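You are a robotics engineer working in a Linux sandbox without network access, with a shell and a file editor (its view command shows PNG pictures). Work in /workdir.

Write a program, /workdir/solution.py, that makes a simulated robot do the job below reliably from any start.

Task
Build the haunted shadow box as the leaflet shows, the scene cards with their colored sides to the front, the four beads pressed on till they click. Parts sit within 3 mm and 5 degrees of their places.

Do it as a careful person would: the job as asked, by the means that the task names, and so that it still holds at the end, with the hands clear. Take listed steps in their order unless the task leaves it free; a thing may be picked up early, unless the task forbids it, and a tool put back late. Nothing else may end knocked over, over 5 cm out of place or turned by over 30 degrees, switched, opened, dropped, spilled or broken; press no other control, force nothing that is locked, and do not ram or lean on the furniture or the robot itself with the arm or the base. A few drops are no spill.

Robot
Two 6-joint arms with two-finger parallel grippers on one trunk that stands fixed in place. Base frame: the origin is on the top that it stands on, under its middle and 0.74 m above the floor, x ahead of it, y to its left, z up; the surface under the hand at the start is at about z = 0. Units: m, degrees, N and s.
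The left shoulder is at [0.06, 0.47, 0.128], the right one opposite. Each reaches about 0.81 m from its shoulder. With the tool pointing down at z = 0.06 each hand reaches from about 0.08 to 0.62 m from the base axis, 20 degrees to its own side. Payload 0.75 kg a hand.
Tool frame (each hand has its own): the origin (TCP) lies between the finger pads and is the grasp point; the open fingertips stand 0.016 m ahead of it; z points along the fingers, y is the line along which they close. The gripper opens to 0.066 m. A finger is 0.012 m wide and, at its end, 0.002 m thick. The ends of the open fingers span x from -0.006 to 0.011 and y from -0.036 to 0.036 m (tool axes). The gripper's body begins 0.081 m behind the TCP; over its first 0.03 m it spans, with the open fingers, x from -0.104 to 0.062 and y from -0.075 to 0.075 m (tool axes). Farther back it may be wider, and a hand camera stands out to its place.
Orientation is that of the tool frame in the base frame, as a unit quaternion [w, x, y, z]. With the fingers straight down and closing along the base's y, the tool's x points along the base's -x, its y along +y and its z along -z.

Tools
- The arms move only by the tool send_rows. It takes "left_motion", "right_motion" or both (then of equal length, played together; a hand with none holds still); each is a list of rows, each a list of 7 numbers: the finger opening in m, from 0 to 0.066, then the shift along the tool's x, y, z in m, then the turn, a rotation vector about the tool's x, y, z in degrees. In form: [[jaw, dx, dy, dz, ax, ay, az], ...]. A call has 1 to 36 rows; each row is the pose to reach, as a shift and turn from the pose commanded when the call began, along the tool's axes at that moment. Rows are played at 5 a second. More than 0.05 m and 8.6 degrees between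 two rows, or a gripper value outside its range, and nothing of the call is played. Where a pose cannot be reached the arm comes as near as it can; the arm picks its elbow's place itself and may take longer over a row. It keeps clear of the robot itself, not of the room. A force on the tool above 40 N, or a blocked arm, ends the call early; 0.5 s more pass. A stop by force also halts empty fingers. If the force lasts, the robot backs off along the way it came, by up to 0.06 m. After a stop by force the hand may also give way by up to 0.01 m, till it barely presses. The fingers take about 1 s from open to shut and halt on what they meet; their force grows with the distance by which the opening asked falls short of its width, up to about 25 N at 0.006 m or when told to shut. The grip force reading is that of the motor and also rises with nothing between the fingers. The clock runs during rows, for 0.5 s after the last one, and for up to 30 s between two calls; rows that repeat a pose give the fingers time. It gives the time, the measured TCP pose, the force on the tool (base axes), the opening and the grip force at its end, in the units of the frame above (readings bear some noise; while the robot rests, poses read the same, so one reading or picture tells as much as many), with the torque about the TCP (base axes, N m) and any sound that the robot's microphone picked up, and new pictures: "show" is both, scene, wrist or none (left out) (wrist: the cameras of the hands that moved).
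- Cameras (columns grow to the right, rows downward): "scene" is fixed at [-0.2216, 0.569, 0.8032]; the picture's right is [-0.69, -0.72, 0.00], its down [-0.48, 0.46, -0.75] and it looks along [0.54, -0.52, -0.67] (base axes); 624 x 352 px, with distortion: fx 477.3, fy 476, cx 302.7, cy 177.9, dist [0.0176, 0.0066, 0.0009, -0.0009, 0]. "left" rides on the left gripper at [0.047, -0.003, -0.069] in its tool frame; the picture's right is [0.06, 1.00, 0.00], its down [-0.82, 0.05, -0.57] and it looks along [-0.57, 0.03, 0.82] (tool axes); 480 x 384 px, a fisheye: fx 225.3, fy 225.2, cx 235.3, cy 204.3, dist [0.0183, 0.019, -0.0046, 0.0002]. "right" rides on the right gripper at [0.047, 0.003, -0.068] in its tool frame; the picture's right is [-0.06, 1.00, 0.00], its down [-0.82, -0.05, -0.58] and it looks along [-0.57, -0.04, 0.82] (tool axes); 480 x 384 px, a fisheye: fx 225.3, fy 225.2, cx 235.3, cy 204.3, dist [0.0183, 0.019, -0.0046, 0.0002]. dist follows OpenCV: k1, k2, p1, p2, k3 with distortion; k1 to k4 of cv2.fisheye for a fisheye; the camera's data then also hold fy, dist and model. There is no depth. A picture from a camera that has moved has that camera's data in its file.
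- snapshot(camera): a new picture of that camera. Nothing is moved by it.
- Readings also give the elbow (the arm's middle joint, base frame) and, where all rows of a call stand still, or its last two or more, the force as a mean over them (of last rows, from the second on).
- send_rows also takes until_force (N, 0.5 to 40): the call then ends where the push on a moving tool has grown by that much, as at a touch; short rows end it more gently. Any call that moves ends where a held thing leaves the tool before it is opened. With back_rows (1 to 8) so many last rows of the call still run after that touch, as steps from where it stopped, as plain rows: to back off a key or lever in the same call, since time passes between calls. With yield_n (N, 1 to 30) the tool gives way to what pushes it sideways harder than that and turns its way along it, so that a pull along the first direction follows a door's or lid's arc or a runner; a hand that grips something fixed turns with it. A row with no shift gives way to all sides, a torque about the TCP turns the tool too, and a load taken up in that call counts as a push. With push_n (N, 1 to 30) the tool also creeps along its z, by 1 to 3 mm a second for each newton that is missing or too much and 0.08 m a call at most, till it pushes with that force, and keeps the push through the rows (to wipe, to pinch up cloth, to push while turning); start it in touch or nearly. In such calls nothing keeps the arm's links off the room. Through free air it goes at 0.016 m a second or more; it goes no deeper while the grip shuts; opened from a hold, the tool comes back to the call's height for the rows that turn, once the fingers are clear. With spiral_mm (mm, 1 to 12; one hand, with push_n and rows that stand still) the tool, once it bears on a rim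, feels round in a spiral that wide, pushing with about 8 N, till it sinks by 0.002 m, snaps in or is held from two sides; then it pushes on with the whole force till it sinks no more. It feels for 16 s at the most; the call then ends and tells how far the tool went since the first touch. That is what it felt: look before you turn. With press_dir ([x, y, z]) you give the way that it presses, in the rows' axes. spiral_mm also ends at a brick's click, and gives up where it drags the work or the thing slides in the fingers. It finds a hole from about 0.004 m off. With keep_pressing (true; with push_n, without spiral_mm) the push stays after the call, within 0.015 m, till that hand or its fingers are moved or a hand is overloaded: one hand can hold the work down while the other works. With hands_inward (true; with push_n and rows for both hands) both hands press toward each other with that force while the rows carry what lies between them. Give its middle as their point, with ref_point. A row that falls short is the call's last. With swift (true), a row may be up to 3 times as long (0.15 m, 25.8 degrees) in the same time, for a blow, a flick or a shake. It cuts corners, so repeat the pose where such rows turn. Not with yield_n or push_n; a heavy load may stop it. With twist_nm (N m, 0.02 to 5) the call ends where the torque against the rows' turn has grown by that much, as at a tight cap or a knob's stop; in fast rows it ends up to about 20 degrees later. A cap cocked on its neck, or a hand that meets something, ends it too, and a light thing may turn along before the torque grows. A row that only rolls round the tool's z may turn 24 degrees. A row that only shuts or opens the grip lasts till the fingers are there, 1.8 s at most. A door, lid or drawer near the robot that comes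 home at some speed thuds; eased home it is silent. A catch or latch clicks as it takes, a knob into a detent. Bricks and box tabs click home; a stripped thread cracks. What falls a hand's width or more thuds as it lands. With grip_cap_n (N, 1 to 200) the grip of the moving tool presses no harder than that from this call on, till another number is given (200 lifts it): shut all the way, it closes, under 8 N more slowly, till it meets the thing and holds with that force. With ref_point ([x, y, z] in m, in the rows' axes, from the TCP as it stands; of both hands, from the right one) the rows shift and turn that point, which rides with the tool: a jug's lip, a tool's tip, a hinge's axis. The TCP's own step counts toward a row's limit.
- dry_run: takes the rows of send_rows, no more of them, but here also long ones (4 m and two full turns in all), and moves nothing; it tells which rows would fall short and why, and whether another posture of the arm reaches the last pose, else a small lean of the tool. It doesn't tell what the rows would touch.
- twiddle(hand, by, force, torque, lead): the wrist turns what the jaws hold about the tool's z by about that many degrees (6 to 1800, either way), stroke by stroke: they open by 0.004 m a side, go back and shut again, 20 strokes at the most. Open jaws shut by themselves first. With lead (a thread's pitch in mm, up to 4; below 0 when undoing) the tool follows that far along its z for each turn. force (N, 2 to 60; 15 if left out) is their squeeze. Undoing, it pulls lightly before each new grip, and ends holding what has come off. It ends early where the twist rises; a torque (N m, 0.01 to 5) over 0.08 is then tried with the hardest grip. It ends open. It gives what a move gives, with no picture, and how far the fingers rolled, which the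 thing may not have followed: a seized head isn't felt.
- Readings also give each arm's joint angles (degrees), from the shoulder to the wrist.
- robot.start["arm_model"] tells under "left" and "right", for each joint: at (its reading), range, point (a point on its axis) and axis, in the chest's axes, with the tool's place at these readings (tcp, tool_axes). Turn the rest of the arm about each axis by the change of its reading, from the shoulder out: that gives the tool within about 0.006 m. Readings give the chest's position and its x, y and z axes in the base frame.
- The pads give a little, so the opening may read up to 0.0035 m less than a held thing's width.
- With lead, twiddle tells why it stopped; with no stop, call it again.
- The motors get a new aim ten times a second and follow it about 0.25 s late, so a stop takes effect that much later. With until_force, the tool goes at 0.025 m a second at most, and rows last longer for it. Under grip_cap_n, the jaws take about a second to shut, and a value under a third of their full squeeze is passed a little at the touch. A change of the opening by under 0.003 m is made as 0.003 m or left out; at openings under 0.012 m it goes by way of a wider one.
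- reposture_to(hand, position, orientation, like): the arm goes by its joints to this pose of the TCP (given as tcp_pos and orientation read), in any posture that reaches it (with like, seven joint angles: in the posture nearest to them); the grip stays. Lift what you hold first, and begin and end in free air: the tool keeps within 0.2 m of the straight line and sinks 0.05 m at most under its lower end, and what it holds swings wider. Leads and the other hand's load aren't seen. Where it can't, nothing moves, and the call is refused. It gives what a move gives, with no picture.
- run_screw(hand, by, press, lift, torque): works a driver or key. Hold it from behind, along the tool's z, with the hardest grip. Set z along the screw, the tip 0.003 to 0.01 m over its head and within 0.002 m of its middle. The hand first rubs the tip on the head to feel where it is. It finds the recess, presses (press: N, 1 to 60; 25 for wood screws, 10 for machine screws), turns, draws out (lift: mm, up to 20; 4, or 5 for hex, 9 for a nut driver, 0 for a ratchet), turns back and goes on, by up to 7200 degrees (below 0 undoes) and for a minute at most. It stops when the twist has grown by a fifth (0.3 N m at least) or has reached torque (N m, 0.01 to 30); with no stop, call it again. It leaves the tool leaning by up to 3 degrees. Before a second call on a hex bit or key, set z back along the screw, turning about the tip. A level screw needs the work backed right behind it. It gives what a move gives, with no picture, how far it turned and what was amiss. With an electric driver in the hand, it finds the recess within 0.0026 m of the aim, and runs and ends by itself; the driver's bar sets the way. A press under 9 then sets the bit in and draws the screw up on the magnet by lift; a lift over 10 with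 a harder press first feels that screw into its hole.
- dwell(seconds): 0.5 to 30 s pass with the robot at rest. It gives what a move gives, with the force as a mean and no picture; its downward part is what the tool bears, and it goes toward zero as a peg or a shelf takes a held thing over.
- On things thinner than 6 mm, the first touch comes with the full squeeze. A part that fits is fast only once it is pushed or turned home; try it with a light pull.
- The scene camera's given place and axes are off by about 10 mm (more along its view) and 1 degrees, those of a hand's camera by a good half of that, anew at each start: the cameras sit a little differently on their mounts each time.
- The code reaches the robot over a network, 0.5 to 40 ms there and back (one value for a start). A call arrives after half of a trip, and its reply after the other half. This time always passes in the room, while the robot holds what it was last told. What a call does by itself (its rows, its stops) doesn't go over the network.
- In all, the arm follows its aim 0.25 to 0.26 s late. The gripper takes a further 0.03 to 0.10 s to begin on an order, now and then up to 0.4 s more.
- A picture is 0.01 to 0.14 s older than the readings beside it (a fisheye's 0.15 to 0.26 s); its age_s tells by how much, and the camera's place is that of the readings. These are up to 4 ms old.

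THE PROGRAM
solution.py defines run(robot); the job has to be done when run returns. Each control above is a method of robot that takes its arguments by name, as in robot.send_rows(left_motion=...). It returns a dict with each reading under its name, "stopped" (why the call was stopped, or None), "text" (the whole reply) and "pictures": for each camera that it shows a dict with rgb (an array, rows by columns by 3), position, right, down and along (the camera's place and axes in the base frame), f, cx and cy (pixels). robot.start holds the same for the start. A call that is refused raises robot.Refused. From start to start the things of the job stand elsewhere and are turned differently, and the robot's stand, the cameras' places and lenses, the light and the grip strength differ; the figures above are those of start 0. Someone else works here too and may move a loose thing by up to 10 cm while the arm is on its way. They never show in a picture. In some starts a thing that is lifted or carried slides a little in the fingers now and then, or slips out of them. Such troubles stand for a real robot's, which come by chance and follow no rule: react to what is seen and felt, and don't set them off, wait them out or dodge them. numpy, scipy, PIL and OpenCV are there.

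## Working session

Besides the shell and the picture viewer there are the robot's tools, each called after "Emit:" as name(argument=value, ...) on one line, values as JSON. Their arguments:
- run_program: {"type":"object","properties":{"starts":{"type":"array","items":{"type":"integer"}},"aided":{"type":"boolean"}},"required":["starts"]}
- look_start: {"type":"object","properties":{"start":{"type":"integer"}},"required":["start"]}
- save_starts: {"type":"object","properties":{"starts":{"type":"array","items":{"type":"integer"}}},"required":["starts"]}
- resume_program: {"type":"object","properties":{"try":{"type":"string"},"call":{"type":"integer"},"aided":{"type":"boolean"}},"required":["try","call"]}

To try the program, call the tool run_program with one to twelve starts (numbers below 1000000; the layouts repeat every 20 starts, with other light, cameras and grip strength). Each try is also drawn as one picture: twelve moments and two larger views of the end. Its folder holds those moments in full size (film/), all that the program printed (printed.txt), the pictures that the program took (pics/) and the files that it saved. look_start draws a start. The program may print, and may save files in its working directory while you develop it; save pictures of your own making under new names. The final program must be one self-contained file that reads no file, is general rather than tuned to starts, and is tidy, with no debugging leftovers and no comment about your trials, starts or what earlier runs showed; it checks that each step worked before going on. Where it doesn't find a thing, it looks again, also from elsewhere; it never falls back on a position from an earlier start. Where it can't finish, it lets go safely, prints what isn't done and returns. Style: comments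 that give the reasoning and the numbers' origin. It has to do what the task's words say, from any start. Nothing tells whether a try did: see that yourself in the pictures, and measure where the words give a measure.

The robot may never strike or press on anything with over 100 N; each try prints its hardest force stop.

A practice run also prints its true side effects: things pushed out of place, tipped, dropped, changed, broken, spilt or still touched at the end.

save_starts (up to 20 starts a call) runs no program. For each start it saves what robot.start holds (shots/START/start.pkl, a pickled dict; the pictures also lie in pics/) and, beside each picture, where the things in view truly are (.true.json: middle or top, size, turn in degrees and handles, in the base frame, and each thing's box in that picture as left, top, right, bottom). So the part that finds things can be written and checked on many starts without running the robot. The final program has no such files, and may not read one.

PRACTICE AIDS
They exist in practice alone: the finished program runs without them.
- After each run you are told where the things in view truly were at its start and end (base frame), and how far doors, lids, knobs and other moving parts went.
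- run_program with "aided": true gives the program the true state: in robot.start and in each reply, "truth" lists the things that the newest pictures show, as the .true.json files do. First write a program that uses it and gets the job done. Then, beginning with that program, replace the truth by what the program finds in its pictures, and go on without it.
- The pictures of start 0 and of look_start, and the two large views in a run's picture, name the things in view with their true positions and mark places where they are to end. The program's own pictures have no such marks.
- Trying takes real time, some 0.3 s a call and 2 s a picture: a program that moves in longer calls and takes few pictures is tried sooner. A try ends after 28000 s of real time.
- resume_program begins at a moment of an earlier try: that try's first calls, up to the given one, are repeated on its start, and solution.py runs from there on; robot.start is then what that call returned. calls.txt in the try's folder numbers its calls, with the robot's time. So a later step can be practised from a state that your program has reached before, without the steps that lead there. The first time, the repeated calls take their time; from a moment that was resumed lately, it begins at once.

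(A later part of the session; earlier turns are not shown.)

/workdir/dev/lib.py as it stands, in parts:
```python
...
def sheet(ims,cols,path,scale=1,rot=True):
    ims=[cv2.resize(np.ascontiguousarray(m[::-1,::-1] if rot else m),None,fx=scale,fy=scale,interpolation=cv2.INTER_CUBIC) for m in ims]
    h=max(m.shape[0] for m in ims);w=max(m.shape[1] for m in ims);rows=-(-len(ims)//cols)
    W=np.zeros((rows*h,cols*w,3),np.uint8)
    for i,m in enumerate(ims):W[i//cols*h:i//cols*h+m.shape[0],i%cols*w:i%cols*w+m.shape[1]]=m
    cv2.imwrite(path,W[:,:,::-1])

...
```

```bash
cd /workdir/dev; cat lib.py; cat t_finger.py
```

```text
import numpy as np, pickle, cv2
from scipy.spatial.transform import Rotation as Rot
DOWN=np.array([[-1.,0,0],[0,1,0],[0,0,-1]])
def quat(q): return Rot.from_quat([q[1],q[2],q[3],q[0]]).as_matrix()
def rx(a): return Rot.from_euler('x',a,degrees=True).as_matrix()
def ry(a): return Rot.from_euler('y',a,degrees=True).as_matrix()
def rz(a): return Rot.from_euler('z',a,degrees=True).as_matrix()
def rv(R): return Rot.from_matrix(R).as_rotvec(degrees=True)
def T(R=np.eye(3),p=(0,0,0)):
    M=np.eye(4);M[:3,:3]=R;M[:3,3]=p;return M
def inv(M):
    return T(M[:3,:3].T,-M[:3,:3].T@M[:3,3])
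def ap(M,P): return np.asarray(P,float)@M[:3,:3].T+M[:3,3]
def camT(p):
    R=np.array([p['right'],p['down'],p['along']],float).T
    u,s,v=np.linalg.svd(R);return T(u@v,p['position'])
def proj(p,P):
    P=np.atleast_2d(P);k=p['dist']
    if p['model']=='fisheye':
        r=np.hypot(P[:,0],P[:,1])+1e-12;t=np.arctan2(r,P[:,2]);t2=t*t
        d=t*(1+t2*(k[0]+t2*(k[1]+t2*(k[2]+t2*k[3]))))/r
        return np.c_[p['f']*P[:,0]*d+p['cx'],p['fy']*P[:,1]*d+p['cy']]
    K=np.array([[p['f'],0,p['cx']],[0,p['fy'],p['cy']],[0,0,1]])
    return cv2.projectPoints(P.astype(float),np.zeros(3),np.zeros(3),K,np.array(k,float))[0][:,0]
def unproj(p,uv):
    uv=np.atleast_2d(uv).astype(float);k=p['dist']
    x=(uv[:,0]-p['cx'])/p['f'];y=(uv[:,1]-p['cy'])/p['fy']
    if p['model']=='fisheye':
        rd=np.hypot(x,y)+1e-12;t=rd.copy()
        for _ in range(8):
            t2=t*t;t=rd/(1+t2*(k[0]+t2*(k[1]+t2*(k[2]+t2*k[3]))))
        return np.c_[x/rd*np.sin(t),y/rd*np.sin(t),np.cos(t)]
    K=np.array([[p['f'],0,p['cx']],[0,p['fy'],p['cy']],[0,0,1]])
    q=cv2.undistortPoints(uv[:,None],K,np.array(k,float))[:,0]
    d=np.c_[q,np.ones(len(q))];return d/np.linalg.norm(d,axis=1)[:,None]
def onplane(p,uv,z,C=None):
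    C=camT(p) if C is None else C
    d=unproj(p,uv)@C[:3,:3].T
    return C[:3,3]+d*((z-C[2,3])/d[:,2])[:,None]
class Arm:
    def __init__(s,robot,h,log):
        s.r=robot;s.h=h;s.p=np.array(robot.start[h+'_tcp_pos']);s.R=quat(robot.start[h+'_orientation']);s.jaw=0.066;s.log=log;s.o=robot.start
    def go(s,p,R,jaw=None,step=0.03,**kw):
        p=np.array(p,float)
        if jaw is not None:s.jaw=jaw
        d=s.R.T@(p-s.p);w=Rot.from_matrix(s.R.T@R).as_rotvec(degrees=True)
        n=int(max(1,np.ceil(np.linalg.norm(d)/step),np.ceil(np.linalg.norm(w)/7)))
        rows=[[s.jaw,*(d*k/n),*(w*k/n)] for k in range(1,n+1)]
        rows+=[rows[-1]]*2
        o=s.r.send_rows(**{s.h+'_motion':[[float(x) for x in r] for r in rows]},**kw)
        s.p=p;s.R=R;s.o=o
        print(s.h,'cmd',np.round(p,4),'err',np.round((o[s.h+'_tcp_pos']-p)*1000,1),np.round(rv(quat(o[s.h+'_orientation'])@R.T),2),o['stopped'],o[s.h+'_ft_force'],o[s.h+'_joint angles'])
        if o['stopped']: print(o['text'])
        return o
    def shot(s,cam=None,tag=''):
        o=s.r.snapshot(camera=cam or s.h);p=dict(o['pictures'][cam or s.h]);p['truth']=o.get('truth');p['hand']=cam or s.h;p['tag']=tag
        p['read']={k:v for k,v in s.o.items() if k not in('pictures','truth','text','arm_model')};s.log.append(p);return p
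    def look(s,cam,target,yaw=0,**kw):
        """put the camera at cam, its axis through target; picture-down pointing along yaw"""
        cam=np.array(cam,float);a=np.array(target,float)-cam;a/=np.linalg.norm(a)
        f=rz(yaw)@[1,0,0]+np.array([0,0,0.7]);r=np.cross(f,a);r/=np.linalg.norm(r);d=np.cross(a,r)
        Rc=np.array([[0,1,0],[-.82,0,-.57],[-.57,0,.82]]).T;Rc/=np.linalg.norm(Rc,axis=0)
        R=np.array([r,d,a]).T@Rc.T
        return s.go(cam-R@[0.047,0,-0.069],R,**kw)
def sheet(ims,cols,path,scale=1,rot=True):
    ims=[cv2.resize(np.ascontiguousarray(m[::-1,::-1] if rot else m),None,fx=scale,fy=scale,interpolation=cv2.INTER_CUBIC) for m in ims]
    h=max(m.shape[0] for m in ims);w=max(m.shape[1] for m in ims);rows=-(-len(ims)//cols)
    W=np.zeros((rows*h,cols*w,3),np.uint8)
    for i,m in enumerate(ims):W[i//cols*h:i//cols*h+m.shape[0],i%cols*w:i%cols*w+m.shape[1]]=m
    cv2.imwrite(path,W[:,:,::-1])

# ---- kinematics: q = waist, shoulder, elbow, forearm roll, wrist pitch, tool roll (degrees), signs as for the right arm
SH={'left':np.array([0.06,0.47,0.128]),'right':np.array([0.06,-0.47,0.128])}
UP=np.array([0.05955,0,0.3]);FORE=0.3;TOOL=0.1998
def chain(h,q):
    R0=rz(q[0]);R1=R0@ry(q[1]);e=SH[h]+R1@UP;R2=R1@ry(q[2]);w=e+R2@[0,0,FORE]
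    R3=R2@rz(q[3]);R4=R3@ry(q[4]);R5=R4@rz(q[5]);p=w+R5@[0,0,TOOL]
    return T(R5,p),np.array([R0[:,2],R1[:,1],R2[:,1],R3[:,2],R4[:,1],R5[:,2]]),np.array([SH[h],SH[h],e,w,w,w])
def fk(h,q): return chain(h,q)[0]
def jac(h,q):
    M,a,o=chain(h,q);return np.vstack([np.cross(a,M[:3,3]-o).T,a.T])
def ik(h,M):
    w=M[:3,3]-TOOL*M[:3,2]-SH[h];r=np.hypot(w[0],w[1]);d=np.linalg.norm(w);u=np.linalg.norm(UP);b=np.degrees(np.arctan2(UP[0],UP[2]))
    c=(d*d-u*u-FORE**2)/(2*u*FORE)
    if abs(c)>1:return None
    e=np.arccos(c);q0=np.degrees(np.arctan2(w[1],w[0]))
    q1=np.degrees(np.arctan2(r,w[2])-np.arctan2(FORE*np.sin(e),u+FORE*np.cos(e)))-b;q2=np.degrees(e)+b
    W=(rz(q0)@ry(q1+q2)).T@M[:3,:3]
    return np.r_[q0,q1,q2,Rot.from_matrix(W).as_euler('ZYZ',degrees=True)]
def meas(o,h): return T(quat(o[h+'_orientation']),o[h+'_tcp_pos'])
def qread(o,h):
    j=np.array(o[h+'_joint angles'])[[0,1,3,4,5,6]]
    return j*([-1,1,1,-1,1,-1] if h=='left' else 1)
def qest(o,h):
    q=qread(o,h);M=fk(h,q);J=jac(h,q)*np.pi/180;N=meas(o,h)
    e=np.r_[N[:3,3]-M[:3,3],np.radians(rv(N[:3,:3]@M[:3,:3].T))];w=1/np.array([1e-4]*3+[1e-3]*3)
    A=np.vstack([J*w[:,None],np.eye(6)/0.06]);return q+np.linalg.lstsq(A,np.r_[e*w,np.zeros(6)],rcond=None)[0]
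def plot(series,path,cols=3,size=(560,300)):
    W=np.full((size[1]*(-(-len(series)//cols)),size[0]*cols,3),255,np.uint8)
    for i,(title,x,y,*rest) in enumerate(series):
        x=np.array(x,float);y=np.array(y,float);ox,oy=i%cols*size[0],i//cols*size[1]
        X=(ox+40+(x-x.min())/(np.ptp(x)+1e-9)*(size[0]-60)).astype(int);Y=(oy+size[1]-25-(y-y.min())/(np.ptp(y)+1e-9)*(size[1]-55)).astype(int)
        for a,b in zip(X,Y):cv2.circle(W,(a,b),2,(200,0,0),-1)
        if rest:cv2.polylines(W,[np.c_[X,Y].astype(np.int32)],False,(180,180,180))
        cv2.putText(W,f'{title} x[{x.min():.2f},{x.max():.2f}] y[{y.min():.2f},{y.max():.2f}]',(ox+5,oy+15),0,0.5,(0,0,0))
        cv2.rectangle(W,(ox,oy),(ox+size[0],oy+size[1]),(0,0,0))
    cv2.imwrite(path,W)
def aim(h,p,yaw=0,tilt=0):
    """tool at p, turned by yaw, fingers leaning away from the shoulder by tilt"""
    d=np.array(p[:2])-SH[h][:2];d/=np.linalg.norm(d)
    return Rot.from_rotvec(np.array([d[1],-d[0],0])*np.radians(tilt)).as_matrix()@rz(yaw)@DOWN
def reach(h,p,R): return np.linalg.norm(np.array(p)-TOOL*R[:,2]-SH[h])
class JArm(Arm):
    def __init__(s,robot,h,log):
        Arm.__init__(s,robot,h,log);s.q=ik(h,meas(robot.start,h));s.sync(s.q+[0,-3,0,0,3,0])
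    def sync(s,q):
        M=fk(s.h,q);s.o=s.r.reposture_to(hand=s.h,position=list(M[:3,3]),orientation=list(np.roll(Rot.from_matrix(M[:3,:3]).as_quat(),1)));s.q=np.array(q,float)
    def play(s,Ms,**kw):
        C=inv(fk(s.h,s.q));rows=[[s.jaw,*map(float,(C@M)[:3,3]),*map(float,rv((C@M)[:3,:3]))] for M in Ms]
        s.o=s.r.send_rows(**{s.h+'_motion':rows},**kw);s.q=ik(s.h,Ms[-1])
        if s.o['stopped'] or 'short' in s.o['text']:print(s.o['text'])
        return s.o
    def goq(s,q,jaw=None,hold=2,**kw):
        if jaw is not None:s.jaw=jaw
        q0=s.q.copy()
        for n in range(1,80):
            Ms=[fk(s.h,q0+(q-q0)*k/n) for k in range(n+1)]
            D=[inv(a)@b for a,b in zip(Ms,Ms[1:])]
            if max(np.linalg.norm(d[:3,3]) for d in D)<0.035 and max(np.linalg.norm(rv(d[:3,:3])) for d in D)<8:break
        Ms=Ms[1:]
        while len(Ms)>18: s.play(Ms[:18]);Ms=Ms[18:]
        return s.play(Ms+[Ms[-1]]*hold,**kw)
    def go(s,p,R,**kw):
        q=ik(s.h,T(R,p));assert q is not None and abs(q[5])<172 and q[4]<124,q
        return s.goq(q,**kw)
def rectify(p,C,origin,U,V,ur,vr,s=4,grid=10):
    """picture of the plane origin+u*U+v*V (mm), u to the right, v up; C = camera pose in that frame (m)"""
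    u,v=np.meshgrid(np.arange(ur[0],ur[1],1/s),np.arange(vr[1],vr[0],-1/s))
    P=(np.array(origin)+u[...,None]*np.array(U)+v[...,None]*np.array(V)).reshape(-1,3)/1000
    q=proj(p,ap(inv(C),P)).reshape(*u.shape,2).astype(np.float32)
    im=cv2.remap(p['rgb'],q[...,0],q[...,1],cv2.INTER_CUBIC)
    for a in range(-400,400,grid):
        x=int((a-ur[0])*s);y=int((vr[1]-a)*s)
        if 0<=x<im.shape[1]:
            for b in range(-400,400,grid):
                yy=int((vr[1]-b)*s)
                if 0<=yy<im.shape[0]:cv2.circle(im,(x,yy),1,(0,255,255),-1)
            if a%(2*grid)==0:cv2.putText(im,str(a),(x-10,12),0,.4,(255,255,0))
        if 0<=y<im.shape[0] and a%(2*grid)==0:cv2.putText(im,str(a),(0,y+4),0,.4,(255,255,0))
    return im
def truthT(p,name,k=0):
    t=[t for t in p['truth'] if name in t['name']][k];return T(rz(t['yaw']+90),[*t['centre'][:2],0])
def pnp(p,uv,P,C0):
    from scipy.optimize import least_squares
    def f(x): return (proj(p,ap(inv(C0@T(Rot.from_rotvec(x[3:]).as_matrix(),x[:3])),P))-uv).ravel()
    x=least_squares(f,np.zeros(6)).x;print('pnp',np.abs(f(x)).max(),x[:3]*1000,np.degrees(x[3:]));return C0@T(Rot.from_rotvec(x[3:]).as_matrix(),x[:3])
from devv import *
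g=dict(xa=8,xb=-2,ya=0,za=16,yo=1.5,xc=-22,yc=7,xd=30,yd=8)
def finger(g,s):
    sh=Shape();m=np.array([1,s,1])
    A,B,C,D,E=[np.array(v)*m for v in ([g['xa'],g['ya'],g['za']],[g['xb'],g['ya'],g['za']],[g['xc'],g['yc'],-55],[g['xd'],g['yd'],-50],[g['xa'],g['yo'],g['za']])]
    sh.edge(A,B,-s*Y,Z,'black',2.2)
    sh.edge(B,B+.85*(C-B),-s*Y,-X+.3*Z,'black',4.2)
    sh.edge(E,E+.7*(D-E),X+.3*Z,s*Y-.3*X,'black',3.3)
    sh.mark([3],[s*2],[10,0,-10],X-s*Y,'black')
    return sh.done()
fits=[];F=[]
def add(pics,h):
    cam=Node('cam',mm(lib.inv(lib.meas(pics[0][1],h))@lib.camT(pics[0][0])))
    for p,o in pics[:1]:
        v=View(p,cam);fs=[Node('f',pose([0,s*o[h+'_opening']*500,0]),None,finger(g,s)) for s in (-1,1)]
        f=Fit([v],fs,{cam:[4,4,4,.5,.5,.5]},[]);cam.local=candidates([v],fs,cam,[4,4,4,.5,.5,.5],[])[0]
    class MF(Fit):
        def look(s): s.outlines=[Outline(v,n,[]) for v,ns in s.pairs for n in ns]
    m=MF([],[],{cam:[4,4,4,.5,.5,.5]},[]);m.prior=f.prior
    m.pairs=[(View(p,cam),[Node('f',pose([0,s*o[h+'_opening']*500,0]),None,finger(g,s)) for s in (-1,1)]) for p,o in pics]
    for v,ns in m.pairs:F.extend(zip(ns,(-1,1)))
    m.run();m.h=h;fits.append(m)
for s in range(20):
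    d=pickle.load(open(f'../shots/{s}/start.pkl','rb'))
    for h in ('left','right'): add([(d['pictures'][h],d)],h)
for s in (0,2,7,9):
    log=pickle.load(open(f'../runs/008_start{s}/log.pkl','rb'))
    add([(p,p['read']) for p in log[20:25]],'right');add([(p,p['read']) for p in log[36:41]],'left')
def build(g):
    S={s:finger(g,s) for s in (-1,1)}
    for n,s in F:n.shape=S[s]
ba(fits,build,g,list(g),iters=8)
D=np.array([np.r_[(f.free[0].local-f.prior[0])[:3,3],f.drift()[3:],f.support()[0]] for f in fits]);print(D[:6],D[-8:],D.mean(0),D.std(0),D[:,6].min(),fits[-1].doubt(fits[-1].free[0]),fits[0].doubt(fits[0].free[0]))
lib.sheet([draw(fits[-1],fits[-1].pairs[i][0]) for i in (0,4)],2,'../v/a.png',.9,False)
```

```bash
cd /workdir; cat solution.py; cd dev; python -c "
import lib,pickle
log=pickle.load(open('../runs/008_start0/log.pkl','rb'))
lib.sheet([log[i]['rgb'] for i in (0,3,6,9,12,15,18,29,33)],3,'../v/a.png',1.2)
for t in log[0]['truth']: print(t)
log=pickle.load(open('../runs/007_start0/log.pkl','rb'))
lib.sheet([log[i]['rgb'] for i in (0,4,8,12,16,35,39,43,47)],3,'../v/b.png',1.2)
"
```

```text
import sys; sys.path.insert(0,'/workdir/dev')
from lib import *
def run(robot):
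    sys.stdout=open('dbg.txt','w')
    log=[];rec=[]
    R=JArm(robot,'right',log);L=JArm(robot,'left',log)
    def v(A,p,yaw=0,tilt=0,tag='',jaw=None,pitch=0):
        while True:
            Q=ry(pitch)@aim(A.h,p,yaw,tilt)
            if reach(A.h,p,Q)<0.595 and ik(A.h,T(Q,p))[4]<122: break
            tilt+=2
        A.go(p,Q,jaw=jaw);A.shot(tag=tag)
    def note(A,tag): rec.append((tag,A.h,A.q.copy(),{k:v for k,v in A.o.items() if k not in('pictures','truth')}))
    L.go([0.3,0.35,0.25],DOWN)
    R.go([0.3,-0.3,0.25],DOWN)
    b=[t for t in robot.start['truth'] if 'base' in t['name']][0]['centre'];d=np.array([b[0]-.336,b[1]+.047,0])
    for p,yaw,t in [((.33,-.05,.2),0,10),((.33,-.1,.2),60,10),((.28,-.05,.19),0,0),((.38,-.05,.19),0,20),((.33,-.05,.13),0,0),((.36,-.05,.11),0,0),((.31,-.05,.11),0,0),((.33,-.05,.2),0,10),((.33,-.05,.2),90,10),((.33,-.05,.2),150,10),((.4,-.1,.18),150,10),((.4,-.12,.18),90,0),((.27,-.12,.18),60,0),((.27,-.12,.18),0,0),((.27,-.05,.18),-70,0),((.33,-.12,.18),-70,0),((.2,-.1,.2),0,0),((.2,-.05,.12),0,10),((.2,-.05,.07),0,0),((.2,-.12,.15),20,30)]:
        v(R,p+d,yaw,t,'base')
    R.go([0.17,-0.1,0.2],DOWN)
    R.go([0.13,-0.17,0.12],DOWN)
    for j in (0.066,0.05,0.036,0.026,0.016,0.008,0.004,0.0):
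        R.goq(R.q,jaw=j,hold=4);R.shot(tag='jaw')
    # jitter against step size
    M0=fk('right',R.q)
    for a in (0.0001,0.0003,0.001,0.003):
        for k in range(8):
            R.play([T(p=[0,0,a*(k%2)])@M0]*3);note(R,f'jit{a}')
    R.go([0.13,-0.12,0.03],DOWN)
    for z in np.arange(0.025,-0.05,-0.005):
        R.go([0.13,-0.12,z],DOWN);note(R,'press')
    R.go([0.13,-0.12,0.06],DOWN);note(R,'free')
    o=robot.send_rows(right_motion=[[0,0,0,0.01*k,0,0,0] for k in range(1,9)],until_force=3);print(o['text'])
    o=robot.send_rows(right_motion=[[0,0,0,0,0,0,0]]*10,push_n=15);print(o['text'])
    o=robot.send_rows(right_motion=[[0,0,0,-0.01*k,0,0,0] for k in range(1,6)]);print(o['text'])
    R.sync(ik('right',T(DOWN,[0.15,-0.2,0.2])))
    R.go([0.3,-0.3,0.25],DOWN)
    for p,yaw,t in [((.33,0,.2),0,15),((.33,0.03,.2),-70,15),((.3,0,.2),0,15),((.27,0.03,.18),-70,0),((.39,0.05,.18),-70,0),((.39,0.05,.18),-140,0),((.25,0.05,.2),0,0),((.15,0.15,.2),0,0)]:
        v(L,p+d,yaw,t,'base')
    for j in (0.066,0.05,0.036,0.026,0.016,0.008,0.004,0.0):
        L.go([0.1,0.15,0.12],DOWN,jaw=j,hold=4);L.shot(tag='jaw')
    pickle.dump(log,open('log.pkl','wb'));pickle.dump(rec,open('rec.pkl','wb'))
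{'name': 'shadow box base', 'centre': [0.336, -0.047, 0.073], 'size': [0.2, 0.21, 0.146], 'yaw': -86.0, 'tilt': 0, 'foot_top_z': [0.0, 0.146]}
{'name': 'grooved wall', 'centre': [0.261, 0.33, 0.067], 'size': [0.014, 0.1, 0.124], 'yaw': -90.0, 'tilt': 0, 'foot_top_z': [0.006, 0.129]}
{'name': 'grooved wall', 'centre': [0.385, 0.33, 0.067], 'size': [0.014, 0.1, 0.124], 'yaw': -90.0, 'tilt': 0, 'foot_top_z': [0.006, 0.129]}
{'name': 'white scene card', 'centre': [0.371, 0.195, 0.059], 'size': [0.156, 0.003, 0.108], 'yaw': -90.0, 'tilt': 2, 'foot_top_z': [0.005, 0.113]}
{'name': 'green scene card', 'centre': [0.231, 0.195, 0.059], 'size': [0.156, 0.003, 0.108], 'yaw': -90.0, 'tilt': 0, 'foot_top_z': [0.005, 0.113]}
{'name': 'black scene card', 'centre': [0.415, 0.195, 0.059], 'size': [0.156, 0.003, 0.108], 'yaw': -90.0, 'tilt': 0, 'foot_top_z': [0.005, 0.113]}
{'name': 'purple scene card', 'centre': [0.323, 0.195, 0.059], 'size': [0.156, 0.003, 0.108], 'yaw': -90.0, 'tilt': 0, 'foot_top_z': [0.005, 0.113]}
{'name': 'blue scene card', 'centre': [0.277, 0.195, 0.059], 'size': [0.156, 0.003, 0.108], 'yaw': -90.0, 'tilt': 0, 'foot_top_z': [0.005, 0.113]}
{'name': 'battery candle', 'centre': [0.364, -0.415, 0.041], 'size': [0.036, 0.036, 0.044], 'yaw': -82.0, 'tilt': 0, 'foot_top_z': [0.019, 0.063]}
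{'name': 'battery candle', 'centre': [0.432, -0.406, 0.041], 'size': [0.036, 0.036, 0.044], 'yaw': -82.0, 'tilt': 0, 'foot_top_z': [0.019, 0.063]}
{'name': 'shadow box roof', 'centre': [0.372, -0.277, 0.032], 'size': [0.184, 0.14, 0.026], 'yaw': -82.0, 'tilt': 0, 'foot_top_z': [0.019, 0.045]}
{'name': 'ghost figure', 'centre': [0.283, -0.351, 0.032], 'size': [0.039, 0.004, 0.054], 'yaw': -82.0, 'tilt': 0, 'foot_top_z': [0.006, 0.059]}
{'name': 'pumpkin figure', 'centre': [0.266, -0.226, 0.03], 'size': [0.039, 0.004, 0.048], 'yaw': -82.0, 'tilt': 0, 'foot_top_z': [0.006, 0.054]}
{'name': 'cat figure', 'centre': [0.275, -0.288, 0.034], 'size': [0.03, 0.004, 0.058], 'yaw': -82.0, 'tilt': 0, 'foot_top_z': [0.006, 0.063]}
{'name': 'bat figure', 'centre': [0.292, -0.418, 0.027], 'size': [0.058, 0.004, 0.042], 'yaw': -82.0, 'tilt': 0, 'foot_top_z': [0.006, 0.048]}
{'name': 'cap bead', 'centre': [0.217, -0.242, 0.028], 'size': [0.016, 0.016, 0.018], 'yaw': 98.0, 'tilt': 0, 'foot_top_z': [0.019, 0.038]}
```

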